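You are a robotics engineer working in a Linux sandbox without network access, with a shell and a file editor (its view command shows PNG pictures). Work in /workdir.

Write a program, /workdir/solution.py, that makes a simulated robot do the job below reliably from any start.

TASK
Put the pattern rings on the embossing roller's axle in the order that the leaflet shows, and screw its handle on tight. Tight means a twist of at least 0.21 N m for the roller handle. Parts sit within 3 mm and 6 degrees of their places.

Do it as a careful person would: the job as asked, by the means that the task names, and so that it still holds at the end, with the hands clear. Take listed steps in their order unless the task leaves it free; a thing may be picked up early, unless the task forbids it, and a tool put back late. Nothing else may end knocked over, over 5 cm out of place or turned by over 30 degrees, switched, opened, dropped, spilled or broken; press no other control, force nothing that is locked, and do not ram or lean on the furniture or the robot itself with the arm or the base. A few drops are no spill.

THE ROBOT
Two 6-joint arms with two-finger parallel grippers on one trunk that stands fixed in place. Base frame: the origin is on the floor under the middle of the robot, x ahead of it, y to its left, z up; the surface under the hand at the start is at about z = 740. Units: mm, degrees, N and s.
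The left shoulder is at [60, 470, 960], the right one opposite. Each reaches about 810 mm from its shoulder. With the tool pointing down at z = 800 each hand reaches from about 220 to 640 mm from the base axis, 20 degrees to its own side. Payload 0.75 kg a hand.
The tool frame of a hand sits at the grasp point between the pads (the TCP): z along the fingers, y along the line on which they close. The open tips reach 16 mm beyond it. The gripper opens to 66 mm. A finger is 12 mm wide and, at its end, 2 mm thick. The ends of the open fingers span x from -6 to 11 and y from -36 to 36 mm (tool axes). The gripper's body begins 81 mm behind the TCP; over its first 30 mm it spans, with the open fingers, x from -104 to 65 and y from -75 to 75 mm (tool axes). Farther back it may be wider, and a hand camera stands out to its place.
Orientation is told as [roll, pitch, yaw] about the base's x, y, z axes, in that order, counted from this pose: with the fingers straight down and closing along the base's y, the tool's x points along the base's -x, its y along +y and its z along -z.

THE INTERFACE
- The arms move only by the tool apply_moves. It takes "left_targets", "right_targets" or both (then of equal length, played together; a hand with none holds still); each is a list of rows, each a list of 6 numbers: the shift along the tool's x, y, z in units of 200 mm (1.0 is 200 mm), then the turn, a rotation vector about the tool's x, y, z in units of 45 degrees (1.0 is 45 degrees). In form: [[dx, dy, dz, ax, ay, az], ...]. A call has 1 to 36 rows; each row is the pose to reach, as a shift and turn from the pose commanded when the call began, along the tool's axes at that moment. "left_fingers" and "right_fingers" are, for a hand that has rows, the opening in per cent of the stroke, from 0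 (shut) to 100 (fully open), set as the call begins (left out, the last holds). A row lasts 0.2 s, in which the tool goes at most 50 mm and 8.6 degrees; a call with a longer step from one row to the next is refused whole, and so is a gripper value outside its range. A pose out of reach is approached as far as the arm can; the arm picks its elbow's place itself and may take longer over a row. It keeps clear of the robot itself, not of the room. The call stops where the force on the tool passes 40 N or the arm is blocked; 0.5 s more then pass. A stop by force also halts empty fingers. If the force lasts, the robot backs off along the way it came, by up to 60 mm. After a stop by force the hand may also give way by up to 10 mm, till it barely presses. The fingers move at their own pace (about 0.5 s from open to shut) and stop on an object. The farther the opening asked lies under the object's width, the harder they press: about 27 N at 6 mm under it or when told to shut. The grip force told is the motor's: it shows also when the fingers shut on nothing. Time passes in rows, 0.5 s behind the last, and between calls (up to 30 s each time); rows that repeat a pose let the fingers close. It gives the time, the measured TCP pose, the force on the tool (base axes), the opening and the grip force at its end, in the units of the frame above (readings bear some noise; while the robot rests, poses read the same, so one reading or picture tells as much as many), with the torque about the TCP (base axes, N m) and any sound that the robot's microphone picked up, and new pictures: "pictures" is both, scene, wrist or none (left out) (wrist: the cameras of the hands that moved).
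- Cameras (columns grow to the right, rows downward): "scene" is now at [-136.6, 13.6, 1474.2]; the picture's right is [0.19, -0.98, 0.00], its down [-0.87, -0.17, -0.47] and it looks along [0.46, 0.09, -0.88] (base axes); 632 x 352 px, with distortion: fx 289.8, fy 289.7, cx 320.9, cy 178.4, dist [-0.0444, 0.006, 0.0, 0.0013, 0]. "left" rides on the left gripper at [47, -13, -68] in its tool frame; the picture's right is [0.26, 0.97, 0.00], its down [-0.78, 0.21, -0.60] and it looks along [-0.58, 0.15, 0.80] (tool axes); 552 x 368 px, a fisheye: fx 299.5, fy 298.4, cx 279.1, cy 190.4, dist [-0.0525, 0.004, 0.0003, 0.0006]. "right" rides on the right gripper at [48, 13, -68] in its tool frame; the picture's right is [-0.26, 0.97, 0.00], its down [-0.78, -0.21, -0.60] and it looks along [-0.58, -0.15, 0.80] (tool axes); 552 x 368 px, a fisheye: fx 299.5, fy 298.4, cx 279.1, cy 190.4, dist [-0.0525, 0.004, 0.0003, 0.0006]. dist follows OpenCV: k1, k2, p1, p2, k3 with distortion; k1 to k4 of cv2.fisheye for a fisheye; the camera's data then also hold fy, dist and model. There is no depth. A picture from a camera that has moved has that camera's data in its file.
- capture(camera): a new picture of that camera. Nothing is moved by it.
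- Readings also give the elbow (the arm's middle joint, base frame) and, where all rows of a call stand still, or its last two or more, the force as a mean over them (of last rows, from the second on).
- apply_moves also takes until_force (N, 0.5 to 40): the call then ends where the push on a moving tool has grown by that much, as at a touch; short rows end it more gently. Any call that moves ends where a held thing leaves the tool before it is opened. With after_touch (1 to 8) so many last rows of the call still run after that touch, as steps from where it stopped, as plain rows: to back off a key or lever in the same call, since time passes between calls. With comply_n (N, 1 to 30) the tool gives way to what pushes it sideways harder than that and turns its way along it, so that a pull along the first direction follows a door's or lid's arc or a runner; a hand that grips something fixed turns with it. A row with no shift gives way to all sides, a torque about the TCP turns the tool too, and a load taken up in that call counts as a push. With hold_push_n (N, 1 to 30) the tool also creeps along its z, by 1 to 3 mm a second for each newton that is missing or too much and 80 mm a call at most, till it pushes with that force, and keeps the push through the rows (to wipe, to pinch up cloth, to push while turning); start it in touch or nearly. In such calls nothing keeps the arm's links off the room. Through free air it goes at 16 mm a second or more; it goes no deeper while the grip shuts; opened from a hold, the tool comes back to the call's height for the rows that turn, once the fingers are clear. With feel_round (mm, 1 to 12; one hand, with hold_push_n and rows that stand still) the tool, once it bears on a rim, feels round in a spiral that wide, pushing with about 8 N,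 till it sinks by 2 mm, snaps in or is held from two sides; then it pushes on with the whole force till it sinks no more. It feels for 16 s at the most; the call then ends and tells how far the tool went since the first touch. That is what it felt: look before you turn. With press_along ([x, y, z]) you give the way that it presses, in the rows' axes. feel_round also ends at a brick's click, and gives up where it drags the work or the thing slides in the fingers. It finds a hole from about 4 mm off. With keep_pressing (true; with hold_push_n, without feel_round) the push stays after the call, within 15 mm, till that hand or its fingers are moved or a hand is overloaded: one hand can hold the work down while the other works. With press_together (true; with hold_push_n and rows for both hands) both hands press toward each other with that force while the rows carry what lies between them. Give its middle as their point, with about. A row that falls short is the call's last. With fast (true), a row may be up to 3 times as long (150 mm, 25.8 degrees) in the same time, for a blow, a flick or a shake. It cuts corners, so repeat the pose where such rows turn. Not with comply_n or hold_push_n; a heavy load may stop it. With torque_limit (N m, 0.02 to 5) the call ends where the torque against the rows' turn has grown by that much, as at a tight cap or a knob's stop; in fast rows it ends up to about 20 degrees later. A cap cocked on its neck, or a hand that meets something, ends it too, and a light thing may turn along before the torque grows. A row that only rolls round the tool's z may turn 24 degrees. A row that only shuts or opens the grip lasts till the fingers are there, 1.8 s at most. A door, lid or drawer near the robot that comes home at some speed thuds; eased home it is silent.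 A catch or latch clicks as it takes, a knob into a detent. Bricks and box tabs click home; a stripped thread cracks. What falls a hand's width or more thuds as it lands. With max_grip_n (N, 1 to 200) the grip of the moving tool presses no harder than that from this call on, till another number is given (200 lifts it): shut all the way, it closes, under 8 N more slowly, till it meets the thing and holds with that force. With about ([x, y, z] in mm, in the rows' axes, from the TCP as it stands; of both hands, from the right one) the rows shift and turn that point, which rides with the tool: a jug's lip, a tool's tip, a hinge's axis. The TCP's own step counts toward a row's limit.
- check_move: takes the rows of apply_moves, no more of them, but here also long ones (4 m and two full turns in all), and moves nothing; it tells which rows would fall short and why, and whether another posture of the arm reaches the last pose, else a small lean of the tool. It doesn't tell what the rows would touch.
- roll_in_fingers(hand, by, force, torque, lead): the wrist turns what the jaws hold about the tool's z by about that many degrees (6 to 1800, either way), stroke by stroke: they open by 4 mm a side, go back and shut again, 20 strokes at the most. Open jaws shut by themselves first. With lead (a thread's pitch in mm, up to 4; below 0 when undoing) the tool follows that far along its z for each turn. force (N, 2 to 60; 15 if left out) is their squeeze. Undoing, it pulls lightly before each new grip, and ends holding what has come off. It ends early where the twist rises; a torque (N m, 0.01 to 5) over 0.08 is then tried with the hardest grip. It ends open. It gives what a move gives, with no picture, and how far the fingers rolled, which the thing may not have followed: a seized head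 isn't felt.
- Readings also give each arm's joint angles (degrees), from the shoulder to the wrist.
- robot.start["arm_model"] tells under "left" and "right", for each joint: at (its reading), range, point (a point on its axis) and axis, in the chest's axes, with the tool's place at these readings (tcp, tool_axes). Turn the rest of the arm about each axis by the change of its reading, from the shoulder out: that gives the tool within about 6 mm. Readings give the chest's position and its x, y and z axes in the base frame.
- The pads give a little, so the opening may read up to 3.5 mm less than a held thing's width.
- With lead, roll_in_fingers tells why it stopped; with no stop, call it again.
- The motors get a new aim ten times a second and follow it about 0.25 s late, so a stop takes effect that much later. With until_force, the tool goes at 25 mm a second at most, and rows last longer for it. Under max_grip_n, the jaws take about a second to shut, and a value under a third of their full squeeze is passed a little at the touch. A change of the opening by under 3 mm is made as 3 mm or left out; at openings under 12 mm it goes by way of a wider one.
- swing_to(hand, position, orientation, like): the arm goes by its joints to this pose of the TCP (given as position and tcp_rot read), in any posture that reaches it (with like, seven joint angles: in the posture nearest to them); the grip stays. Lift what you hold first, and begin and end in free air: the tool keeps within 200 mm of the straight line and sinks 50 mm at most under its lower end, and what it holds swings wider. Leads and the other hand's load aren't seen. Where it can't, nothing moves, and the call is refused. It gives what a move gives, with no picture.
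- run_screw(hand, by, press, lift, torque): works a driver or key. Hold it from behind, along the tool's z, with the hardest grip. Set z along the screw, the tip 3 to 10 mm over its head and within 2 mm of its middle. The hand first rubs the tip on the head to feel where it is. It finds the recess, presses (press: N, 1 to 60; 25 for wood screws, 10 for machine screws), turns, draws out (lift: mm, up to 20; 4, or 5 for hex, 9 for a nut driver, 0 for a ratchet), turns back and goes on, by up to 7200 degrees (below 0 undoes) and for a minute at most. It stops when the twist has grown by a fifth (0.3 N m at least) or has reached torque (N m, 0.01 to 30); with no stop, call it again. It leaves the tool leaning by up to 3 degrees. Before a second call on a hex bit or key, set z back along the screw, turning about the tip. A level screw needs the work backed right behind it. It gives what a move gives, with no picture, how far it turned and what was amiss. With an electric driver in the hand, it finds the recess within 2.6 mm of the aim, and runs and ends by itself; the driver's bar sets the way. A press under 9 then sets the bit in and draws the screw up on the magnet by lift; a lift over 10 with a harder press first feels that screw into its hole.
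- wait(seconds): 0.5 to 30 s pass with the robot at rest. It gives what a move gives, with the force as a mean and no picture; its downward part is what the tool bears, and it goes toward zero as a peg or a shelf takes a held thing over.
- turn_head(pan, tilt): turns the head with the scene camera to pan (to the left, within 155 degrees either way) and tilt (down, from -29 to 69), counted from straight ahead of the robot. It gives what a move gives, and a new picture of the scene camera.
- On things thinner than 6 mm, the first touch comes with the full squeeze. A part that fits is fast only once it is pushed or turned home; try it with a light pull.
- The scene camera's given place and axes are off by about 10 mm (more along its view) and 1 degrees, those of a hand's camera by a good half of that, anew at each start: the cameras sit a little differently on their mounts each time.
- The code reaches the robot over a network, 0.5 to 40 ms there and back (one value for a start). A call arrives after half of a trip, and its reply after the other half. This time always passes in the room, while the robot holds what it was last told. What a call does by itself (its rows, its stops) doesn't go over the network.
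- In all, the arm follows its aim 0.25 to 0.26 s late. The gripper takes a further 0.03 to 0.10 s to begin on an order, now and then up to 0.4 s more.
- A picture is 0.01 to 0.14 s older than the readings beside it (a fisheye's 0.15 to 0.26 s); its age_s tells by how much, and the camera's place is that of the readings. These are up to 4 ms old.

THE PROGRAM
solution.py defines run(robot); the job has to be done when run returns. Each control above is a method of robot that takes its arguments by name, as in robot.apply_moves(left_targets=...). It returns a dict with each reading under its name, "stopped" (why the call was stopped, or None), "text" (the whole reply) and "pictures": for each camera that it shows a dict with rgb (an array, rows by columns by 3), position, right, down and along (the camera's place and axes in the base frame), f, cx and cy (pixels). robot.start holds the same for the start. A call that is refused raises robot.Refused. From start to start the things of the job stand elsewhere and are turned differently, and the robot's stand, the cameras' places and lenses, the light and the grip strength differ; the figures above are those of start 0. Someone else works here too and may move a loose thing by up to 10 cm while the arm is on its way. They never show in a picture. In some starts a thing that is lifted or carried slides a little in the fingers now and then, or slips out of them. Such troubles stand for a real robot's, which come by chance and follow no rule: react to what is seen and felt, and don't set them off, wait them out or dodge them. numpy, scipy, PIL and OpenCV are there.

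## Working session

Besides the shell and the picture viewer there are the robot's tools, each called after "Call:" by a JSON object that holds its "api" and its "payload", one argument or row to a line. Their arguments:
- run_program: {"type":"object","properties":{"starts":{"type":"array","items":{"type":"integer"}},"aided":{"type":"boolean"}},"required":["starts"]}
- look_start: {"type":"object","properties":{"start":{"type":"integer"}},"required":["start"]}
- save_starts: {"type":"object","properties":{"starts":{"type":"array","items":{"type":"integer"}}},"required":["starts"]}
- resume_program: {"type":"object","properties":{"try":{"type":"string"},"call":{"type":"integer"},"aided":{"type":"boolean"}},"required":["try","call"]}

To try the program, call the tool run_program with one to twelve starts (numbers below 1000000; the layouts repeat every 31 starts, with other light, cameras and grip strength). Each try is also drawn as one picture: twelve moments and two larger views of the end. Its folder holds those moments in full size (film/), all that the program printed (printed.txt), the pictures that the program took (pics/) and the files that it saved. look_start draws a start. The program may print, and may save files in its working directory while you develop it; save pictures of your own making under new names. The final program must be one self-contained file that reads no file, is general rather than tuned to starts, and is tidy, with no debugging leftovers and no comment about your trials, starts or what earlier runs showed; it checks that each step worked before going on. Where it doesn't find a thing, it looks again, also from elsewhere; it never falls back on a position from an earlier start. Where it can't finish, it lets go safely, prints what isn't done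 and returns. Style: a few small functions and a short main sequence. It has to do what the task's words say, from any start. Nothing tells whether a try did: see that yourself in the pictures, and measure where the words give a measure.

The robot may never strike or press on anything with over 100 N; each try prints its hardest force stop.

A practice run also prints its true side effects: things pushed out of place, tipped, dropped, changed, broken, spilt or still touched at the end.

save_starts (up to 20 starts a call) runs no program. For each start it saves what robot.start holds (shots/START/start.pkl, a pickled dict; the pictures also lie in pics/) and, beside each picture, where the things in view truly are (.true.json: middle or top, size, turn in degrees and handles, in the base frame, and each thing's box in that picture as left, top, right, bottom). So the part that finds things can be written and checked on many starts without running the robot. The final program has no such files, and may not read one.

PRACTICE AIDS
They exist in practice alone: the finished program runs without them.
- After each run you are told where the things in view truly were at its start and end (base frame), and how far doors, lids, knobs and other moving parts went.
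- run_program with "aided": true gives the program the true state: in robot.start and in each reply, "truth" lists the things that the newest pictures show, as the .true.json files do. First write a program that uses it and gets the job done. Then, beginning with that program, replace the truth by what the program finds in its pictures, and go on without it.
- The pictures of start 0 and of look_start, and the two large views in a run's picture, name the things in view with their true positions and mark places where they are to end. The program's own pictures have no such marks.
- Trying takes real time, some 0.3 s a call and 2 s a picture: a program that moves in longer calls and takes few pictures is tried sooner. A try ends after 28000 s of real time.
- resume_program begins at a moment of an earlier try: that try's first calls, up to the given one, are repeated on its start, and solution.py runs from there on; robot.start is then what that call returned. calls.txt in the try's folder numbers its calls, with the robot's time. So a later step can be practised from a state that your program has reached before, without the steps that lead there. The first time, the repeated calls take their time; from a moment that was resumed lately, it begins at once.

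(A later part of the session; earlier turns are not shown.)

```bash
cd /workdir; ls; wc -l src/*; cat build.sh; cat src/a_geom.py src/b_arm.py
```

```text
an1.py
an2.py
an3.py
an4.py
an5.py
an6.py
an7.py
an8.py
build.sh
data.py
dv.py
e1.py
e10.py
e11.py
e12.py
e13.py
e14.py
e15.py
e16.py
e17.py
e18.py
e19.py
e2.py
e20.py
e3.py
e4.py
e5.py
e6.py
e7.py
e8.py
e9.py
ed.py
fe.py
fe2.py
fe3.py
fe4.py
fe5.py
kin.py
lg.py
lib0.py
ln.py
mkstate.py
p1.py
p2.py
p3.py
p4.py
p5.py
p6.py
pics
plot.py
runs
shots
show.py
sol.py
solution.py
spy.py
src
src_old1
st.py
start0
t1.py
t10.py
t11.py
t12.py
t13.py
t14.py
t15.py
t16.py
t17.py
t18.py
t19.py
t2.py
t20.py
t21.py
t22.py
t23.py
t24.py
t25.py
t26.py
t27.py
t28.py
t29.py
t3.py
t30.py
t31.py
t32.py
t33.py
t34.py
t35.py
t36.py
t4.py
t5.py
t6.py
t7.py
t8.py
t9.py
v
vis0.py
vis1.py
vn.py
   80 src/a_geom.py
  172 src/b_arm.py
  150 src/c_vision.py
  168 src/d_find.py
  101 src/e_world.py
  160 src/f_bench.py
  101 src/g_grips.py
  167 src/h_rings.py
   81 src/i_handle.py
   45 src/y_main.py
 1225 total
#!/bin/bash
# usage: build.sh [dev file]  -> solution.py
cd /workdir; { for f in src/[a-y]_*.py; do cat $f; echo; echo; done; [ -n "$1" ] && cat "$@"; } | python3 -c "import sys; print(sys.stdin.read().rstrip())" > ${OUT:-solution.py}
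"""Stack the pattern rings on the embossing roller's axle and screw its handle on tight.

Lengths are in mm and angles in degrees. A pose is a point and a matrix whose columns are its axes.
"""
from collections import namedtuple
from copy import copy
from itertools import chain, product

import cv2
import numpy as np
from scipy.optimize import least_squares
from scipy.spatial.transform import Rotation

TABLE = 740.0
# Radius of the rings' faces, their height, and the leaflet's order from the collar up.
RINGS = {"grey": (28.0, 9.0), "black": (17.3, 10.0), "yellow": (24.3, 9.0),
         "pink": (23.5, 15.0), "blue": (24.2, 10.0), "green": (23.8, 22.0)}
ORDER = ["grey", "black", "yellow", "pink", "blue", "green", "blue", "pink", "yellow", "black", "grey"]
# Heights of the standing axle's collar and tip.
COLLAR, TIP = TABLE + 62, TABLE + 202
# How far the middle of the handle's square grip is from the mouth of its thread, and its height on the table.
MOUTH, LYING = 35.8, TABLE + 13.5

X, Y, UP = np.eye(3)
DOWNWARD = np.diag([-1.0, 1.0, -1.0])


class Trouble(Exception):
    """A step that did not work."""


def norm(v):
    return np.linalg.norm(v, axis=-1)


def unit(v):
    return v / (norm(v)[..., None] + 1e-12)


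def dot(a, b):
    return np.sum(a * b, axis=-1)


def flip(axes):
    return np.swapaxes(axes, -1, -2)


def spin(vector):
    return Rotation.from_rotvec(vector, degrees=True).as_matrix()


def spin_of(axes):
    return Rotation.from_matrix(axes).as_rotvec(degrees=True)


def euler(order, *angles):
    angles = np.stack(np.broadcast_arrays(*angles), -1)
    matrices = Rotation.from_euler(order, angles.reshape(-1, len(order)), degrees=True).as_matrix()
    return matrices.reshape(*angles.shape[:-1], 3, 3)


def bearing(v):
    return np.degrees(np.arctan2(v[..., 1], v[..., 0]))


def level(heading):
    return euler("Z", heading) @ X


def leaning(heading, lean, roll=0.0):
    """Tool axes with the fingers leaning from straight down toward the heading."""
    return euler("ZYX", heading, -lean, roll) @ DOWNWARD


def combinations(*choices):
    return [column.ravel() for column in np.meshgrid(*choices)]


def at_height(point, z):
    return np.array([point[0], point[1], z])
# ---------------------------------------------------------------- the arms

class Arm:
    """One arm, moved in true coordinates: its calibration and its joints' friction are allowed for."""

    UPPER, FORE, HAND = np.array([60.0, 0.0, 300.0]), 300.0, 199.7
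    FLANGE = np.array([[0.0, 0.0, 1.0], [0.0, 1.0, 0.0], [-1.0, 0.0, 0.0]])
    # Likely size of the errors: base shift and tilt, joint zeros, camera shift and turn.
    SPREAD = np.array([8, 8, 3, 0.5, 0.5, 1.2, 0.8, 0.8, 2.5, 2.5, 2.5, 5, 5, 5, 0.4, 0.4, 0.4])
    # Changes of the joint angles that are too small to ask for.
    FINEST = np.array([0.03, 0.03, 0.04, 0.12, 0.1, 0.15])

    def __init__(self, robot, side):
        self.robot, self.side, self.sign = robot, side, 1 if side == "right" else -1
        self.shoulder = np.add(robot.start["chest position"], robot.start["arm_model"][side]["point"][1])
        self.errors = np.zeros(len(self.SPREAD))
        self.trim = np.zeros(6)
        self.mount = None
        self.read(robot.start)
        self.command = self.joints.copy()

    def forward(self, joints):
        """The tool's pose as the robot reads it at these joint angles."""
        q = np.moveaxis(joints, -1, 0)
        upper = euler("ZY", self.sign * q[0], q[1])
        fore = euler("ZY", self.sign * q[0], q[1] + q[2] - 90)
        hand = fore @ euler("XYX", self.sign * q[3], q[4], self.sign * q[5])
        return self.shoulder + upper @ self.UPPER + fore @ X * self.FORE + hand @ X * self.HAND, hand @ self.FLANGE

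    def inverse(self, point, axes, straightest=1.0):
        """Joint angles for a pose as the robot reads it; where that is too far, the arm stops short."""
        wrist = point - self.HAND * axes[..., 2] - self.shoulder
        upper, crook = norm(self.UPPER), np.arctan2(self.UPPER[0], self.UPPER[2])
        cosine = (dot(wrist, wrist) - upper ** 2 - self.FORE ** 2) / (2 * upper * self.FORE)
        bend, lift = np.arccos(np.clip(cosine, -1, straightest)), np.arctan2(norm(wrist[..., :2]), wrist[..., 2])
        q2, q3 = np.degrees([lift - np.arctan2(np.sin(bend), upper / self.FORE + np.cos(bend)) - crook, bend + crook])
        hand = flip(euler("ZY", bearing(wrist), q2 + q3 - 90)) @ axes @ self.FLANGE.T
        q4 = np.degrees(np.arctan2(self.bent * hand[..., 1, 0], -self.bent * hand[..., 2, 0]))
        rest = euler("X", -q4) @ hand
        q5, q6 = np.degrees(np.arctan2([-rest[..., 2, 0], -rest[..., 1, 2]], [rest[..., 0, 0], rest[..., 1, 1]]))
        return np.stack([self.sign * bearing(wrist), q2, q3, self.sign * q4, q5, self.sign * q6], -1)

    def tool(self, joints=None, errors=None):
        """The tool's true pose."""
        errors = self.errors if errors is None else errors
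        point, axes = self.forward((self.joints if joints is None else joints) + errors[5:11])
        tilt, foot = spin([*errors[3:5], 0]), at_height(self.shoulder, TABLE)
        return (point - foot) @ tilt.T + foot + errors[:3], tilt @ axes

    def camera(self, joints=None, errors=None):
        """The hand camera's true pose."""
        errors = self.errors if errors is None else errors
        point, axes = self.tool(joints, errors)
        return point + axes @ (self.mount[0] + errors[11:14]), axes @ self.mount[1] @ spin(errors[14:])

    def solve(self, point, axes):
        """The joint readings at which the tool truly has this pose."""
        tilt, foot = spin([*self.errors[3:5], 0]), at_height(self.shoulder, TABLE)
        return self.inverse((point - foot - self.errors[:3]) @ tilt + foot, tilt.T @ axes, 0.965) - self.errors[5:11]

    def reaches(self, paths):
        """Whether the joints stay in range along paths of readings; all but the first two poses may be too far."""
        paths = paths + self.errors[5:11]
        return (np.all(abs(paths) < (170, 68.5, 165, 140, 110, 166), (0, -1)) & np.all(paths[:2, ..., 2] > 29, 0)
                & np.all(abs(paths[..., 4]) > 13, 0) & np.all(abs(np.diff(paths, axis=0)) < 90, (0, -1)))

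    def read(self, reply):
        self.reply = reply
        self.width = reply[self.side + "_gripper_width"]
        self.told = (np.array(reply[self.side + "_position"], float),
                     euler("xyz", *reply[self.side + "_tcp_rot"]) @ DOWNWARD)
        rough = np.delete(reply[self.side + "_joint angles"], 2)
        self.bent = 1 if rough[4] > 0 else -1
        fine = self.inverse(*self.told)
        self.joints = fine if abs(fine - rough).max() < 1 else rough

    def anchor(self):
        """Command the present pose outright. Rows count from the commanded pose, which the readings do not tell."""
        command = self.joints + self.lag(self.joints, 0)
        point, axes = self.forward(command)
        angles = Rotation.from_matrix(axes @ DOWNWARD).as_euler("xyz", degrees=True)
        self.read(self.robot.swing_to(hand=self.side, position=point.tolist(), orientation=angles.tolist(),
                                      like=np.insert(command, 2, 0).tolist()))
        self.command = command

    def rows(self, commands):
        (p0, a0), (points, axes) = self.forward(self.command), self.forward(np.array(commands))
        return {self.side + "_targets": np.c_[(points - p0) @ a0 / 200, spin_of(a0.T @ axes) / 45].tolist()}

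    def meets_body(self, point, axes):
        """Whether the robot's own body is in the way down to this pose."""
        path = [self.solve(point + rise * UP, axes) for rise in (240, -4)]
        return "body" in self.robot.check_move(**self.rows(path))["text"]

    def send(self, commands, **options):
        """Play joint commands as rows. Tells why they were stopped, if they were."""
        rows = []
        for last, q in zip([self.command, *commands], commands):
            (p0, p1), (a0, a1) = self.forward(np.array([last, q]))
            parts = 1 + int(max(norm(p1 - p0) / 46, norm(spin_of(a0.T @ a1)) / 8, abs(q - last).max() / 12))
            rows += list(np.linspace(last, q, parts + 1)[1:])
        for first in range(0, len(rows), 36):
            batch = rows[first:first + 36]
            self.read(self.robot.apply_moves(**self.rows(batch), **options))
            stopped = self.reply["stopped"] or ("out of reach" if "out of reach" in self.reply["text"] else None)
            self.command = self.joints.copy() if stopped else batch[-1]
            if stopped:
                return stopped
        return None

    def lag(self, q, way):
        """How far the command must lead joints that turn this way, against their load and friction."""
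        load = 0.0191 * (euler("Y", q[1]) @ self.UPPER)[0] + 3.45 * np.sin(np.radians(q[1] + q[2])) + 0.2
        sag = np.array([0, -0.05 - 0.16 * load, -0.47, 0, -0.1, 0])
        return sag + self.trim + way * np.array([0.12, 0.23 + 0.078 * load, 0.4, 0.1, 0.14, 0.1])

    def follow(self, path, **options):
        """Pass through joint readings, leading each joint by its lag. The miss is made up for in the next move."""
        self.trim *= 0.85 * np.exp(-norm(self.forward(path[-1])[0] - self.told[0]) / 80)
        at, way, commands = self.joints, np.zeros(6), [self.command]
        for q in path:
            moves = abs(q - at) > self.FINEST
            way, at = np.where(moves, np.sign(q - at), way), np.where(moves, q, at)
            commands.append(np.where(moves, q + self.lag(q, way), commands[-1]))
        stopped = self.send(commands[1:] + commands[-1:], **options)
        if not stopped:
            self.trim += 0.85 * np.clip(at - self.joints, -0.6, 0.6) * abs(way)
        return stopped

    def line(self, point, axes, step):
        """Joint readings along the straight way to a pose, slowing toward its end."""
        p0, a0 = self.tool()
        turn = spin_of(a0.T @ axes)
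        count = int(max(norm(point - p0) / step, norm(turn) / 6) * 1.2) + 1
        shares = np.linspace(0, 1, count + 1)[1:]
        shares = np.minimum(1.2 * shares, 1 - 0.4 * (1 - shares))
        return [self.solve(p0 + share * (point - p0), a0 @ spin(share * turn)) for share in shares]

    def move(self, point, axes=None, step=35, within=None, tries=8, **options):
        """Go straight to a pose, and on request correct until the tool is within so many mm of it."""
        axes = self.tool()[1] if axes is None else axes
        change = self.solve(point, axes) - self.joints
        if abs(change[5]) > 120:
            self.move((point + self.tool()[0]) / 2, self.tool(self.joints + change / 2)[1])
        for _ in range(tries):
            stopped = self.follow(self.line(point, axes, step), **options)
            if stopped:
                raise Trouble(f"the {self.side} hand was stopped: {stopped}")
            now = self.tool()
            if within is None or max(norm(now[0] - point), norm(spin_of(now[1].T @ axes))) < within:
                return

    def bend_over(self, point, axes):
        """Go to a pose at which the wrist is bent the other way, keeping the hand in the arm's plane."""
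        self.bent *= -1
        stopped = self.send(np.array([self.command, self.solve(point, axes)]) * (1, 1, 1, 0, 1, 0))
        if stopped:
            raise Trouble(f"the {self.side} hand was stopped: {stopped}")

    def fingers(self, opening):
        return {self.side + "_fingers": float(np.clip(opening / 0.66, 0, 100))}

    def grip(self, opening):
        self.send([self.command], **self.fingers(opening))

    def look(self):
        self.send([self.command], pictures="wrist")
        picture = self.reply["pictures"][self.side]
        if self.mount is None:
            place, axes = given_pose(picture)
            self.mount = (place - self.told[0]) @ self.told[1], self.told[1].T @ axes
        return View(picture, *self.camera(), self)
```

```bash
cd /workdir; cat src/c_vision.py src/d_find.py
```

```text
# ---------------------------------------------------------------- finding outlines in pictures

# Points on a thing's edges: their place and direction, the normals of the two faces that meet there,
# and for a rounded edge or flank how far it stands out to the side.
Shape = namedtuple("Shape", "point along face other bulge")
Match = namedtuple("Match", "point axes quality")


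def shape(*parts):
    return Shape(*(np.concatenate(column) for column in zip(*parts)))


def rim(radius, z, face, count=48):
    """A circle round the z axis, where a wall meets a face that looks up (1), down (-1) or is not there (0)."""
    out = level(np.arange(count) * 360 / count)
    return out * radius + z * UP, np.cross(UP, out), out, np.tile(face * UP, (count, 1)), np.zeros(count)


def edge(start, end, face, other, count=8, bulge=0.0):
    points = np.linspace(start, end, 2 * count + 1)[1::2]
    return (points, *(np.tile(v, (count, 1)) for v in (unit(np.subtract(end, start)), face, other)),
            np.full(count, bulge))


def flanks(radius, low, high, count=8):
    return shape(*(edge(low * UP, high * UP, UP, UP, count, side * radius) for side in (-1, 1)))


def ring_shape(kind, count=64):
    """A ring, from the middle of its top."""
    radius, height = RINGS[kind]
    return shape(rim(radius, 0, 1, count), rim(radius, -height, -1, count), rim(6.5, 0, 0, count // 3))


def given_pose(picture):
    axes = np.array([picture["right"], picture["down"], picture["along"]], float).T
    return np.array(picture["position"], float), Rotation.from_matrix(axes).as_matrix()


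class View:
    """A picture, with the pose of its camera and the arm that carried it."""

    def __init__(self, picture, place, axes, arm=None):
        self.picture, self.place, self.axes, self.arm = picture, place, axes, arm
        self.joints = arm.joints.copy() if arm else None
        self.rgb = cv2.GaussianBlur(picture["rgb"].astype(np.float32), (0, 0), 0.6)

    def pixels(self, points):
        lens, k = self.picture, self.picture["dist"]
        x, y, z = np.moveaxis((points - self.place) @ self.axes, -1, 0)
        r = np.sqrt(x * x + y * y) + 1e-9
        if lens["model"] == "fisheye":
            t, terms = np.arctan2(r, z), [k[3], k[2], k[1], k[0], 1]
        else:
            t, terms = r / np.maximum(z, r / 3), [k[1], k[0], 1]
        gain = t * np.polyval(terms, t * t) / r
        return np.stack([lens["f"] * gain * x + lens["cx"], lens["fy"] * gain * y + lens["cy"]], -1)

    def holds(self, pixels, margin=2):
        return np.all((pixels > margin) & (pixels < np.array(self.rgb.shape[1::-1]) - 1 - margin), axis=-1)

    def sees(self, point, margin=10):
        return self.holds(self.pixels(point), margin)

    def sample(self, pixels, image=None):
        return cv2.remap(self.rgb if image is None else image, pixels.astype(np.float32), None, cv2.INTER_LINEAR,
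                         borderMode=cv2.BORDER_REPLICATE)

    def outline(self, form, points, axes):
        """Pixels, their normals and whether they show, for a shape set at each of several poses."""
        eye = ((self.place - points)[:, None] @ axes) - form.point
        sight, out = unit(eye), form.bulge[:, None] * unit(np.cross(form.along, eye))
        shows = np.where(form.bulge == 0, np.maximum(dot(sight, form.face), dot(sight, form.other)) > 0.12,
                         np.minimum(dot(out, form.face), dot(out, form.other)) > -0.01)
        back = flip(axes)
        places = points[:, None] + (form.point + out) @ back
        pixels = self.pixels(places)
        normals = unit(self.pixels(places + 0.2 * form.along @ back) - pixels)[..., ::-1] * [1, -1]
        return pixels, normals, shows

    def grain(self, blur):
        """The direction of the edges at each pixel, as a doubled angle, strong and weak edges counting alike."""
        image = np.log(self.rgb + 25)
        image = cv2.GaussianBlur(image + 1.5 * (image - image.mean(2, keepdims=True)), (0, 0), max(0.3, 0.6 * blur))
        slope = (np.gradient(image, axis=1) + 1j * np.gradient(image, axis=0)) * max(1, 0.7 * blur)
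        grain = (slope ** 2).sum(2) / ((abs(slope) ** 2).sum(2) + 0.04 ** 2)
        return cv2.GaussianBlur(np.dstack([grain.real, grain.imag]).astype(np.float32), (0, 0), max(0.5, 0.5 * blur))

    def scores(self, form, points, axes=np.eye(3), step=2.0):
        """How well the picture's edges run along a shape at each of many places, about a step apart."""
        scores, seen = np.zeros(len(points)), np.flatnonzero(self.sees(points, 0))
        axes = np.broadcast_to(axes, (len(points), 3, 3))
        if len(seen):
            grain = self.grain(step * self.picture["f"] / np.median(norm(points[seen] - self.place)))
            for batch in np.array_split(seen, 1 + len(seen) // 3000):
                pixels, normals, shows = self.outline(form, points[batch], axes[batch])
                doubled = np.stack([normals[..., 0] ** 2 - normals[..., 1] ** 2, 2 * normals.prod(-1)], -1)
                inside = shows & self.holds(pixels)
                total = np.sum(dot(self.sample(pixels, grain), doubled) * inside, 1)
                scores[batch] = total / np.maximum(inside.sum(1), 0.7 * shows.sum(1) + 1e-9)
        return scores

    def edges(self, pixels, normals, reach):
        """How far along each normal the nearest good edge lies, and how much it counts."""
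        steps, rows = np.arange(-reach - 1, reach + 1.1, 0.5), np.arange(len(pixels))
        lines = pixels[:, None] + steps[:, None] * normals[:, None]
        colours = np.mean([self.sample(lines + d * normals[:, None, ::-1] * [1, -1]) for d in (-1.5, 0, 1.5)], 0)
        change = (colours[:, 2:] - colours[:, :-2]) / (colours.mean((1, 2), keepdims=True) + 25)
        slope = np.sqrt(np.sum(change ** 2 + 4 * (change - change.mean(2, keepdims=True)) ** 2, 2))
        before, middle, after, steps = slope[:, :-2], slope[:, 1:-1], slope[:, 2:], steps[2:-2]
        peak = (middle >= before) & (middle >= after)
        best = rows, np.argmax(peak * np.minimum(middle, 0.1 + 0.2 * middle) * np.exp(-0.5 * (steps / reach) ** 2), 1)
        a, b, c = before[best], middle[best], after[best]
        shift = steps[best[1]] + 0.25 * np.clip((a - c) / (a - 2 * b + c - 1e-9), -2, 2)
        return shift, peak[best] * b ** 2 / (b ** 2 + 0.035 ** 2)

    def fit(self, form, point, axes, spread, reaches=(4, 3, 2, 2)):
        """Snap a shape to the picture's edges. Spread: how far it may shift along and turn about its own axes."""
        spread, change = np.array(spread, float), np.zeros(6)
        for reach in reaches:
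            trials = change + 0.05 * np.eye(7, 6, -1)
            pixels, normals, shows = self.outline(form, point + trials[:, :3] @ axes.T, axes @ spin(trials[:, 3:]))
            rates = dot(pixels[1:] - pixels[0], normals[0]).T / 0.05
            shifts, strengths = self.edges(pixels[0], normals[0], reach)
            used, step = shows[0] & self.holds(pixels[0], reach + 1), np.zeros(6)
            for scale in np.maximum(0.7, reach / np.array([1, 2, 3, 3])):
                weights = used * strengths / (1 + ((shifts - rates @ step) / scale) ** 2)
                step = np.linalg.solve((rates.T * weights) @ rates + np.diag(spread ** -2),
                                       rates.T @ (weights * shifts) - change / spread ** 2)
            change += step
        quality = weights.sum() / max(used.sum(), 0.7 * shows[0].sum(), 1)
        return Match(point + axes @ change[:3], axes @ spin(change[3:]), quality)

    def ray_to(self, point, z):
        """Where the line of sight through a point comes to a height."""
        return self.place + (point - self.place) * (z - self.place[2]) / (point[2] - self.place[2])


def grid(centre, half, step, axes=np.eye(3)):
    counts = (np.array(half) / step).astype(int)
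    return centre + step * np.array(list(product(*(range(-n, n + 1) for n in counts))), float) @ axes.T


def peaks(points, scores, apart, least, most=30):
    """The best scoring points that lie apart from each other."""
    found, scores = [], scores.copy()
    while len(found) < most and scores.max() > least:
        found.append(points[scores.argmax()])
        scores[norm(points - found[-1]) < apart] = 0
    return found
# ---------------------------------------------------------------- the things in a picture

# A ring's colour against the table: log of red over green, of blue over green, and of brightness.
TINTS = {"grey": (0.0, 0.03, -0.32), "black": (0.01, 0.03, -0.95), "yellow": (0.12, -0.76, -0.33),
         "pink": (0.34, 0.12, -0.16), "blue": (-0.32, 0.31, -0.35), "green": (-0.35, -0.22, -0.32)}
FIELD = grid(np.array([480, 0, LYING]), (320, 520, 0), 3.5)
FINGERS = shape(*(edge(np.multiply(a, (1, side, 1)), np.multiply(b, (1, side, 1)), X, -UP, 10)
                  for side in (-1, 1) for a, b in (((-1.3, 33, 15.6), (8.6, 33, 15.6)),
                                                   ((-1.3, 33, 15.6), (-8.5, 35, -4)),
                                                   ((8.6, 34.5, 15.6), (12.1, 44.4, -4)))))


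def colours_round(view, point, radii, axes=np.eye(3)):
    around = level(np.arange(0, 360, 15.0)) @ axes.T
    return view.sample(view.pixels(point + np.array(radii)[:, None, None] * around)).reshape(-1, 3)


def ring_colour(view, top, radius):
    """Which of the rings' colours a disc on the table has, if any."""
    body = np.median(colours_round(view, top, radius * np.array([0.55, 0.7, 0.8])), 0)
    white = np.percentile(colours_round(view, top, radius * np.array([1.5, 1.9])), 70, axis=0)
    red, green, blue = np.log((body + 10) / (white + 10))
    gaps = {kind: norm(np.subtract((red - green, blue - green, (red + green + blue) / 3), tint) * (1, 1, 0.4))
            for kind, tint in TINTS.items()}
    return min(gaps, key=gaps.get) if min(gaps.values()) < 0.3 else None


def has_hole(view, top):
    hole, body = (colours_round(view, top, radii).mean(1) for radii in ((1, 3, 5), (11, 14)))
    return np.percentile(hole, 10) < 0.85 * np.median(body)


def ring_near(view, kind, near, half):
    """The ring of this colour that lies on the table near a place, or None."""
    top, distance = at_height(near, TABLE + RINGS[kind][1]), norm(near - view.place)
    step, least = max(1.0, distance / 250), np.interp(distance, (120, 250), (0.33, 0.55))
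    places = grid(top, (half, half, 0), step)
    for place in peaks(places, view.scores(ring_shape(kind, 32), places, step=step), 12, 0.35, 3):
        ring = view.fit(ring_shape(kind), place, np.eye(3), (20, 20, 20, 1.5, 1.5, 0.01))
        size = norm(view.ray_to(ring.point, top[2]) - view.place) / norm(ring.point - view.place)
        if (ring.quality > least and 0.85 < size < 1.12 and ring_colour(view, ring.point, RINGS[kind][0]) == kind
                and (kind == "black" or has_hole(view, ring.point))):
            return ring.point
    return None


def rings_in(view):
    """Colour and top of each ring that shows on the table."""
    sight = FIELD - view.place
    places = FIELD[(-sight[:, 2] > 0.4 * norm(sight))]
    radii = (18, 24, 28)
    scores = np.array([view.scores(shape(rim(radius, 0, 1, 18)), places, step=3.5) for radius in radii])
    found = []
    for place in peaks(places, scores.max(0), 25, 0.45):
        kind = ring_colour(view, place, radii[scores[:, norm(places - place).argmin()].argmax()])
        top = ring_near(view, kind, place, 10) if kind else None
        if top is not None:
            found.append((kind, top))
    return found


def ring_at(view, kind, top, axes, half):
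    """A ring off the table, within so many mm of where it should be along these axes, or None."""
    places = grid(top, half, 1.0, axes)
    near = places[view.scores(ring_shape(kind, 32), places, step=1.5).argmax()]
    ring = view.fit(ring_shape(kind), near, axes, (*np.array(half) / 3, 8, 8, 0.01), (12, 8, 5, 3, 2, 2))
    return ring if ring.quality > 0.35 else None


def grasp_point_in(views):
    """The grasp point in the hand camera's frame, from its open fingers, which stay dark in all the views."""
    picture = dict(views[0].picture, rgb=np.percentile([view.picture["rgb"] for view in views], 75, axis=0))
    view = View(picture, *views[0].arm.mount)
    places = grid(np.zeros(3), (15, 15, 18), 1.5)
    near = places[view.scores(FINGERS, places, step=1.5).argmax()]
    fingers = view.fit(FINGERS, near, np.eye(3), (9, 9, 9, 0.01, 0.01, 0.01), (8, 5, 3, 2, 2))
    return (fingers.point - view.place) @ view.axes if fingers.quality > 0.5 else None


def handle_shape():
    """The handle, from the middle of its square grip; z points away from the ferrule."""
    parts = [rim(14, -MOUTH, -1, 36), flanks(14, -MOUTH, -21, 8), rim(14, -20, 0, 36)]
    for turn, rounding in product((0, 90, 180, 270), (-3, 3)):
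        face, other = level(turn), level(turn + 90)
        corner = 9.6 * (face + other) + 15 * UP
        parts += [edge(corner - 31 * UP, corner, face, other, 10, rounding),
                  edge(corner, corner - 19.2 * other, face, UP, 8, rounding)]
    return shape(*parts)


HANDLE = handle_shape()
NECK = shape(flanks(14, -31, -20, 10), rim(14, -20, 0))
FERRULE = shape(NECK, rim(14, -MOUTH, -1), rim(4, -MOUTH, -1, 12))


def lying(heading):
    """Axes of the handle on the table with its ferrule toward the heading."""
    return euler("ZY", heading, -91.6)


def purple(views, points):
    """How purple these points are in most of the views."""
    shades = []
    for view in views:
        white, inside = np.percentile(view.rgb, 85, axis=(0, 1)), view.sees(points, 2)
        columns, rows = np.round(view.pixels(points).T * inside).astype(int)
        red, green, blue = np.log((view.rgb[rows, columns] + 10) / (white + 10)).T
        shades.append(inside * np.clip(np.minimum(red, blue) - green, 0, 0.2))
    return np.sort(shades, 0)[-4:].mean(0)


def handle_in(views, places, likely=np.zeros(3)):
    """The handle, if it lies at one of these places. In doubt it is taken to point the likely way."""
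    best, least, shades = None, 0.55, purple(views, places)
    for peak, heading in product(peaks(places, shades, 45, 0.05, 4), (0, 90, 180, 270)):
        place = np.average(places, 0, shades * (shades > 0.05) * (norm(places - peak) < 45))
        near = sorted(views, key=lambda view: -purple([view], place[None])[0] / norm(view.place - place))[:4]
        for step, half, turns in ((3, 15, np.arange(-40, 41, 10)), (1, 3, np.arange(-6, 7, 2))):
            spots = grid(place, (half, half, 0), step)
            spots, headings = np.repeat(spots, len(turns), 0), np.tile(heading + turns, len(spots))
            scores = np.mean([view.scores(HANDLE, spots, lying(headings), 0.7 * step) for view in near], 0)
            scores += purple(near, spots - 6 * level(headings)) - purple(near, spots + 30 * level(headings))
            scores -= 0.06 * level(headings) @ likely
            place, heading = spots[scores.argmax()], headings[scores.argmax()]
        if scores.max() > least:
            best, least = near[0].fit(HANDLE, place, lying(heading), (0.3, 3, 3, 4, 0.3, 0.3)), scores.max()
    return best


def handle_at(view, point, axes):
    """The handle close to the camera, where it may have slid or tipped between the pads, or None."""
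    places, tips = grid(point, (7, 0, 9), 1.0, axes), axes @ euler("Y", np.arange(-15, 16, 3))
    scores = np.array([view.scores(FERRULE, places, tipped, 0.7) for tipped in tips])
    tipped, place = np.unravel_index(scores.argmax(), scores.shape)
    handle = view.fit(FERRULE, places[place], tips[tipped], (3, 2, 3, 0.3, 3, 0.01), (6, 4, 3, 2, 2))
    return handle if handle.quality > 0.4 else None


def seated(view, seat):
    """Whether the handle stands with its mouth down at this point, as seen from beside the axle."""
    places = grid(seat + MOUTH * UP, (2.5, 2.5, 8), 0.8)
    near = places[view.scores(NECK, places, step=0.6).argmax()]
    handle = view.fit(NECK, near, np.eye(3), (1, 1, 3, 0.3, 0.3, 0.01), (4, 3, 2, 2))
    return handle.quality > 0.4 and abs(handle.point[2] - MOUTH - seat[2]) < 3


def bare_axle(stacked):
    return shape(flanks(4, -11, -1, 10), flanks(6, max(stacked - TIP, -45) - 4, -15, 10))


def axle_in(views, near, form):
    """The axle's tip, where the bearings in which the views see it cross; None if none sees it."""
    sides, offsets = [], []
    for view in views:
        axes = euler("Z", bearing(near - view.place))
        places = grid(near, (0, 6, 0), 0.25, axes)
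        tip = view.fit(form, places[view.scores(form, places, step=0.4).argmax()], axes,
                       (0.1, 3, 0.1, 0.3, 0.1, 0.01), (3, 2, 2))
        if tip.quality > 0.4:
            sides.append(axes[:, 1])
            offsets.append((tip.point - near) @ axes[:, 1])
    return near + np.linalg.lstsq(sides, offsets, rcond=0.15)[0] if sides else None


def best_place(views, form, places):
    """Where a standing thing's outline agrees best with all the views."""
    scores = sum(view.scores(form, places, step=2.5) for view in views)
    return places[scores.argmax()] if scores.max() > 1.8 + np.median(scores) else None
```

```bash
cd /workdir; cat src/e_world.py src/f_bench.py src/g_grips.py
```

```text
# ---------------------------------------------------------------- where things are, and how far the arms are off

class Thing:
    """A part at a known height; its place on the table is worked out from sightings."""

    def __init__(self, kind, point, axes=np.eye(3)):
        self.kind, self.point, self.axes = kind, np.array(point, float), axes


# A thing (or, with None, the arm's own grasp point) as seen in a hand camera's frame, and how sure its range is.
Sighting = namedtuple("Sighting", "arm joints thing seen doubt")


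def sighting(view, thing, point):
    seen = (point - view.place) @ view.axes
    return Sighting(view.arm, view.joints, thing, seen, 0.5 + seen @ seen / 5000)


def misses(arm, errors, joints, points, seen, doubts):
    """By how many standard errors sightings miss their things, across and along the line of sight."""
    places, axes = arm.camera(joints, errors)
    points = np.where(np.isnan(points), arm.tool(joints, errors)[0], points)
    expected, ranges = np.einsum("ni,nij->nj", points - places, axes), norm(seen)
    across = (unit(expected) - unit(seen)) * (ranges / (0.2 + ranges / 1000))[:, None]
    return np.c_[across, (norm(expected) - ranges) / doubts]


def adjust(arms, sightings):
    """Find the arms' errors and the things' places that fit all sightings best."""
    things = list(dict.fromkeys(s.thing for s in sightings if s.thing))
    guesses, size = np.array([thing.point for thing in things]), len(Arm.SPREAD)
    groups = [[(s.joints, things.index(s.thing) if s.thing else -1, s.seen, s.doubt) for s in sightings if s.arm is arm]
              for arm in arms]
    groups = [[np.array(column) for column in zip(*group)] for group in groups]

    def unpack(x):
        shifts = x[len(arms) * size:].reshape(-1, 2) * 20
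        return x[:len(arms) * size].reshape(-1, size) * Arm.SPREAD, guesses + np.pad(shifts, ((0, 0), (0, 1)))

    def residuals(x):
        errors, points = unpack(x)
        points = np.r_[points, np.full((1, 3), np.nan)]
        gaps = np.concatenate([misses(arm, own, group[0], points[group[1]], *group[2:])
                               for arm, own, group in zip(arms, errors, groups) if group])
        return np.r_[(gaps / (1 + dot(gaps, gaps)[:, None] / 4) ** 0.35).ravel(), x]

    start = np.r_[np.ravel([arm.errors / Arm.SPREAD for arm in arms]), np.zeros(2 * len(things))]
    errors, points = unpack(least_squares(residuals, start, method="lm", ftol=1e-4).x)
    for arm, own in zip(arms, errors):
        arm.errors = own
    for thing, point in zip(things, points):
        thing.point = point


def pair_up(view, found, rings):
    """Sightings of known rings among those found in a view that may be some degrees off."""
    pairs = [(ring, view.place + view.axes @ seen) for kind, seen in found for ring in rings if ring.kind == kind]
    if not pairs:
        return []
    known, seen = (unit(np.array(points) - view.place) for points in zip(*((r.point, top) for r, top in pairs)))
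    turns = np.cross(seen, known)
    gaps = np.degrees(norm(seen + np.cross(turns[:, None], seen) - known))
    gaps = gaps[np.argmax(np.exp(-(gaps / 2.5) ** 2).sum(1) - (np.degrees(norm(turns)) / 8) ** 2)]
    return [sighting(view, ring, top) for (ring, top), gap in zip(pairs, gaps) if gap < 3]


def gather(finds, kinds):
    """Group what calibrated views found into rings with their sightings, keeping those seen most often."""
    groups = {}
    for view, kind, seen in sorted(finds, key=lambda find: norm(find[2])):
        point = view.place + view.axes @ seen
        top = view.ray_to(point, TABLE + RINGS[kind][1])
        ring = next((r for r in groups if r.kind == kind and norm(r.point - top) < 20), Thing(kind, top))
        groups.setdefault(ring, []).append(sighting(view, ring, point))
    ranked = sorted(groups, key=lambda ring: -len(groups[ring]))
    return {ring: groups[ring] for kind in RINGS for ring in [r for r in ranked if r.kind == kind][:kinds.count(kind)]}


def finds_in(views):
    return [(view, kind, (top - view.place) @ view.axes) for view in views for kind, top in rings_in(view)]


def calibrate(arms, scene, views):
    """Calibrate the arms on the rings and on their own fingers. Gives the rings."""
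    rings = [Thing(kind, scene.ray_to(top, TABLE + RINGS[kind][1])) for kind, top in rings_in(scene)]
    finds, fingers = finds_in(views), []
    for arm in arms:
        seen = grasp_point_in([view for view in views if view.arm is arm])
        if seen is None:
            raise Trouble(f"the {arm.side} fingers do not show in their camera")
        fingers.append(Sighting(arm, arm.joints, None, seen, 0.5))
    paired = [seen for view in views for seen in pair_up(view, [find[1:] for find in finds if find[0] is view], rings)]
    if len(paired) < 8:
        raise Trouble("too few rings show on the table")
    for _ in range(4):
        adjust(arms, fingers + paired)
        for view in views:
            view.place, view.axes = view.arm.camera(view.joints)
        rings = list(dict.fromkeys(seen.thing for seen in paired))
        paired = sum(gather(finds, ORDER).values(), [])
    return rings
# ---------------------------------------------------------------- the table, and the way round what is on it

# Poses from which the right hand looks over the table (point; heading, lean, roll); the left hand mirrors them.
SURVEY = [((260, -350, 1030), (130, -15, -30)), ((220, -90, 1030), (80, -10, -15)),
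          ((260, -30, 1030), (-55, -10, 5)), ((340, 10, 1040), (-20, 25, 10)),
          ((460, -200, 1030), (-5, -25, 20)), ((400, -320, 1060), (70, 25, 20))]
PARKED, HIGH = np.array([300, -400, 1050]), TIP + 58
# The upper front edge of the robot's own stand, and a corner of the block that holds the axle, from its foot.
STAND, HOLDER = np.array([180, 0, 830]), np.array([31, 31, 44])
ROD = flanks(6, -125, -10, 10)
# The leaflet's sloping front, from the middle of its foot.
SHEET = np.array([[0, -210, 0], [0, 210, 0], [134, 210, 265], [134, -210, 265]], float)
LEAFLET = shape(*(edge(start, end, -X, UP, 30) for start, end in zip(SHEET, np.roll(SHEET, 1, 0))))


def park(arm):
    travel(arm, PARKED * (1, arm.sign, 1), leaning(16 * arm.sign, 0), **arm.fingers(66))


def travel(arm, point, axes, **options):
    """Go to a pose by way of the air above the axle."""
    here = arm.tool()[0]
    if norm((point - here)[:2]) > 15 or norm(spin_of(arm.tool()[1].T @ axes)) > 10:
        if here[2] < HIGH - 15:
            arm.move(at_height(here, HIGH))
        if point[2] < HIGH - 15:
            arm.move(at_height(point, HIGH), axes, **options)
    arm.move(point, axes, **options)


def balls_of(arm, joints, gap):
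    """Centres and radii of balls that cover the hand and the forearm."""
    finger = [(0, 14, 1.5), (8, 14, 1.5), (-2, 5, 3.5), (7, 5, 3.5), (-3, -7, 6), (7, -7, 6), (0, -28, 12), (0, -58, 18)]
    balls = [(x, side * (gap / 2 + radius), z, radius) for side in (-1, 1) for x, z, radius in finger]
    balls += [(x, y, -98, 20) for x in (-17, 17) for y in (-57, -28, 0, 28, 57)]
    balls += [(50, 13 * arm.sign, -80, 18), (-84, 0, -122, 26), (-50, 0, -130, 26)]
    balls = np.array(balls + [(0, 0, z, 42) for z in (-130, -165, -200)])
    point, axes = arm.tool(joints)
    centres = point[..., None, :] + balls[:, :3] @ flip(axes)
    elbow = arm.shoulder + euler("ZY", arm.sign * joints[..., 0], joints[..., 1]) @ arm.UPPER
    forearm = np.linspace(centres[..., -1, :], elbow, 8, axis=-2)
    return np.concatenate([centres, forearm], -2), np.r_[balls[:, 3], np.full(8, 38)]


class Bench:
    """What is known of the table: the loose parts, the axle with its stack of rings, and the leaflet."""

    def __init__(self, robot):
        self.robot, self.arms = robot, [Arm(robot, "left"), Arm(robot, "right")]
        self.parts, self.stack, self.axle, self.leaflet = [], [], None, None
        self.tips, self.held, self.mounted = {}, None, False

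    @property
    def stacked(self):
        return COLLAR + sum(RINGS[kind][1] for kind in self.stack)

    @property
    def nearest(self):
        return min(self.arms, key=lambda arm: norm(arm.shoulder - self.axle))

    def use(self, arm):
        for other in self.arms:
            if other is not arm and norm(other.tool()[0] - PARKED * (1, other.sign, 1)) > 30:
                park(other)
        return arm

    def look_round(self, attempt):
        """Views of the whole table from both hands, turned a little differently at each attempt."""
        views, turn = [], (0, 20, -20)[attempt % 3]
        for arm in self.arms:
            for point, (heading, lean, roll) in SURVEY:
                axes = leaning((heading + turn) * arm.sign, lean, roll * arm.sign)
                travel(self.use(arm), np.multiply(point, (1, arm.sign, 1)), axes, **arm.fingers(66))
                views.append(arm.look())
        return views

    def survey(self, attempt):
        """Calibrate the arms and find everything."""
        for arm in self.arms:
            park(arm)
            arm.anchor()
        picture = self.robot.turn_head(pan=(0, 10, -10)[attempt % 3], tilt=52)["pictures"]["scene"]
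        views = self.look_round(attempt)
        self.parts = calibrate(self.arms, View(picture, *given_pose(picture)), views)
        self.note_handle(views)
        self.axle = best_place(views, ROD, grid(np.array([480, 0, TIP]), (200, 300, 0), 2.5))
        if self.axle is None:
            raise Trouble("the axle does not show")
        self.leaflet = best_place(views, LEAFLET, grid(at_height(self.axle, TABLE) + 170 * X, (100, 150, 0), 2.5))
        if self.leaflet is None:
            raise Trouble("the leaflet does not show")

    def note_handle(self, views):
        handle = handle_in(views, FIELD)
        if handle:
            self.parts.append(Thing("handle", handle.point, handle.axes))

    def search(self, attempt):
        """Find the loose parts anew."""
        views = self.look_round(attempt)
        self.parts = list(gather(finds_in(views), ORDER[len(self.stack):]))
        self.note_handle(views)
        self.mounted = purple(views, self.axle[None] + 28 * UP)[0] > 0.06

    def axle_views(self, arm, back, lean):
        for turn in (35, -35, 0):
            heading = bearing(self.axle - arm.shoulder) + turn
            travel(self.use(arm), at_height(self.axle - back * level(heading), HIGH - 12), leaning(heading, lean))
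            yield arm.look()

    def stack_views(self, arm):
        return self.axle_views(arm, 75, 25)

    def tip(self, arm):
        """The axle's tip as this arm sees it from several sides."""
        if arm not in self.tips:
            tip = axle_in(list(self.axle_views(arm, 35, 35)), self.axle, bare_axle(self.stacked))
            if tip is None:
                raise Trouble("the axle's tip does not show")
            self.tips[arm] = tip
        return self.tips[arm]

    def posts(self, but):
        """Upright cylinders (x, y, radius, top) round everything but one part."""
        radius = 28 if self.stack else 17
        posts = [(*self.axle[:2], radius, self.stacked), (*self.axle[:2], 7, TIP)]
        posts += [(*(self.axle + 40 * side * Y)[:2], 14, TABLE + 8) for side in (-1, 1)]
        for part in self.parts:
            if part is not but and part.kind == "handle":
                posts += [(*(part.point + z * part.axes[:, 2])[:2], 18, TABLE + 28) for z in (-24, -9, 6)]
            elif part is not but:
                posts.append((*part.point[:2], RINGS[part.kind][0], part.point[2]))
        return np.array(posts)

    def gaps(self, points, but):
        """How far points are from the nearest thing."""
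        x, y, z = np.moveaxis(points - self.leaflet, -1, 0)
        gaps = [np.max([0.45 * z - 0.89 * x, abs(y) - 210, 0.22 * z + 0.98 * (x - 193)], 0),
                norm((points - STAND)[..., ::2].clip(0)),
                norm((abs(points - at_height(self.axle, TABLE)) - HOLDER).clip(0))]
        for x, y, radius, top in self.posts(but):
            gaps.append(np.hypot((norm(points[..., :2] - (x, y)) - radius).clip(0), (points[..., 2] - top).clip(0)))
        return np.min(gaps, 0)

    def room(self, arm, points, axes, gap, but):
        """How much room the hand has at each pose and on its way up from there; none where it is out of reach."""
        paths = arm.solve(np.array([points + rise * UP for rise in (0, 45, 110, 190, 240)]), axes)
        rooms, reached = np.zeros(points.shape[:-1]), arm.reaches(paths)
        if reached.any():
            centres, radii = balls_of(arm, paths[:4, reached], gap)
            table = np.where(radii > 15, centres[..., 2] - TABLE, np.inf)
            rooms[reached] = np.min(np.minimum(self.gaps(centres, but), table) - radii, (0, 2))
        return rooms

    def free_spots(self, but):
        """The places on the table, in front of the axle and near both arms, that are farthest from other things."""
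        spots = grid(at_height(self.axle - 120 * X, TABLE) * (1, 0, 1), (80, 240, 0), 10)
        stretch = np.array([norm((spots - arm.shoulder)[:, :2]) - (540 if arm is self.nearest else 620) for arm in self.arms])
        scores = np.minimum(self.gaps(spots, but), 75) - 0.5 * stretch.clip(0).sum(0)
        return peaks(spots, scores + 0.05 * np.minimum(norm(spots - self.axle), 300), 30, 40, 5)
# ---------------------------------------------------------------- ways to take hold of a part

# The corner of the fingers that is lowest when the hand leans, and the middle of their shut ends.
NAIL, POINTER = np.array([8.6, 0, 15.6]), np.array([3.6, 0, 15.6])
# A way to hold a part: the tool's pose at the table, the part's width and the fingers' opening,
# whether the part can go to the axle as it is held, and how awkward all that is.
Grip = namedtuple("Grip", "part arm point axes width gap direct cost")


def holds(grip):
    return -5 < grip.arm.width - grip.width < 3


def check_hold(grip):
    if not holds(grip):
        raise Trouble(f"the {grip.part.kind} part is not in the fingers")


def roomy(bench, batch):
    """Those of a batch of grips that leave the hand room; the tighter ones cost more."""
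    rooms = bench.room(batch.arm, batch.point, batch.axes, batch.gap, batch.part)
    direct, costs = np.broadcast_arrays(batch.direct, batch.cost - np.minimum(rooms, 10))
    return [batch._replace(point=batch.point[i], axes=batch.axes[i], direct=direct[i], cost=costs[i])
            for i in np.flatnonzero(rooms > 3)]


def easiest(grips):
    grips = sorted(grips, key=lambda grip: grip.cost)
    return next((grip for grip in grips if not grip.arm.meets_body(grip.point, grip.axes)), None)


def threading_way(bench, arm, lean):
    """A heading at which the hand can slide a ring down the axle and back away from it, or None."""
    for turn in (0, 15, -15, 30, -30, 45, -45):
        heading = bearing(bench.axle - arm.shoulder) + turn * arm.sign
        over = bench.axle - leaning(heading, lean) @ NAIL
        path = over + np.outer((40, 0, -60, -120, -112), UP) - np.outer((0, 0, 0, 0, 45), level(heading))
        if arm.reaches(arm.solve(path, leaning(heading, lean))):
            return heading
    return None


def ring_grips(bench, ring):
    """Grips across a ring. The arms cannot reach over the axle from above, so only leaning ones are of use there."""
    radius, height = RINGS[ring.kind]
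    turns, leans = combinations(np.arange(-120, 121, 10), (0, 10, 20, 30, 35, 40, 45))
    for arm in bench.arms:
        axes = leaning(bearing(ring.point - arm.shoulder) + turns, leans)
        points = at_height(ring.point, TABLE + height / 5) - axes @ NAIL
        direct = np.isin(leans, [lean for lean in (30, 35, 40, 45) if threading_way(bench, arm, lean) is not None])
        costs = abs(turns) / 40 + abs(leans - 35) / 10 + norm(ring.point - bench.axle) / 200 + 6 * ~direct
        yield from roomy(bench, Grip(ring, arm, points, axes, 2 * radius, min(2 * radius + 12, 66), direct, costs))


def handle_grips(bench, handle):
    """Grips across the handle's square and from end to end; only one from straight above is of use at the axle."""
    along = handle.axes[:, 2]
    for arm, (width, gap, shift, turn) in product(bench.arms, ((26, 44, 0, 0), (MOUTH + 18, 66, 9, 90))):
        turns, leans = combinations((turn, turn + 180), (0, 15, 30, 45))
        axes, plain = leaning(bearing(along) + turns, leans), (turns == 0) & (leans == 0)
        points = at_height(handle.point - shift * along, TABLE + 2.5) - axes @ NAIL
        points += np.where(plain, 15, 4)[:, None] * axes[..., 0]
        direct = plain & (norm(bench.axle - arm.shoulder) < 690)
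        costs = 8 * ~direct + width / 25 + leans / 30
        yield from roomy(bench, Grip(handle, arm, points, axes, width, gap, direct, costs))


def grips_on(bench, part):
    return handle_grips(bench, part) if part.kind == "handle" else ring_grips(bench, part)


def touches(bench, part):
    """Ways to set the shut fingers on the handle or into a ring's hole, or failing that on the ring's near side."""
    turns, leans, rolls = combinations(np.arange(-60, 61, 5), np.arange(20, 61, 2.5), np.arange(-180, 180, 30))
    for arm, back in product(bench.arms, (0, 13)):
        heading = bearing(part.point - arm.shoulder)
        top = part.point - back * level(heading) + (13 if part.kind == "handle" else 0) * UP
        axes = leaning(heading + turns, leans) @ euler("Z", rolls)
        points = top - axes @ POINTER + np.outer(abs(axes[:, 2]) @ (5, 2, 0), UP)
        yield from roomy(bench, Grip(part, arm, points, axes, 0, 0, False, back + leans / 30 + abs(rolls) / 90))


def hemmed_in(bench, part):
    """Whether a part could not be gripped beside the finished stack, even with the other parts gone."""
    later = copy(bench)
    later.stack, later.parts = ORDER, []
    return not any(grips_on(later, part))


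def drags(bench, part):
    """Touches, each with a way along which it can draw the part out into the open; the best come first."""
    lengths, headings = combinations((50, 70, 90, 110, 130), np.arange(0, 360, 5))
    paths = np.linspace(0, lengths[:, None] * level(headings), 7)
    gaps = bench.gaps(at_height(part.point, TABLE) + paths, part) - RINGS.get(part.kind, (30,))[0]
    ranked = np.argsort(lengths / 20 - gaps.min(0).clip(max=5) - gaps[-1].clip(max=30) / 3)
    paths = paths[:, ranked[gaps.min(0)[ranked] > min(gaps[0, 0], 0) - 1]]
    for touch in sorted(touches(bench, part), key=lambda touch: touch.cost)[:40]:
        rooms = bench.room(touch.arm, touch.point + paths, touch.axes, 0, part).min(0)
        for way in paths[-1, rooms > 2]:
            if not hemmed_in(bench, Thing(part.kind, part.point + way, part.axes)):
                yield touch, way
```

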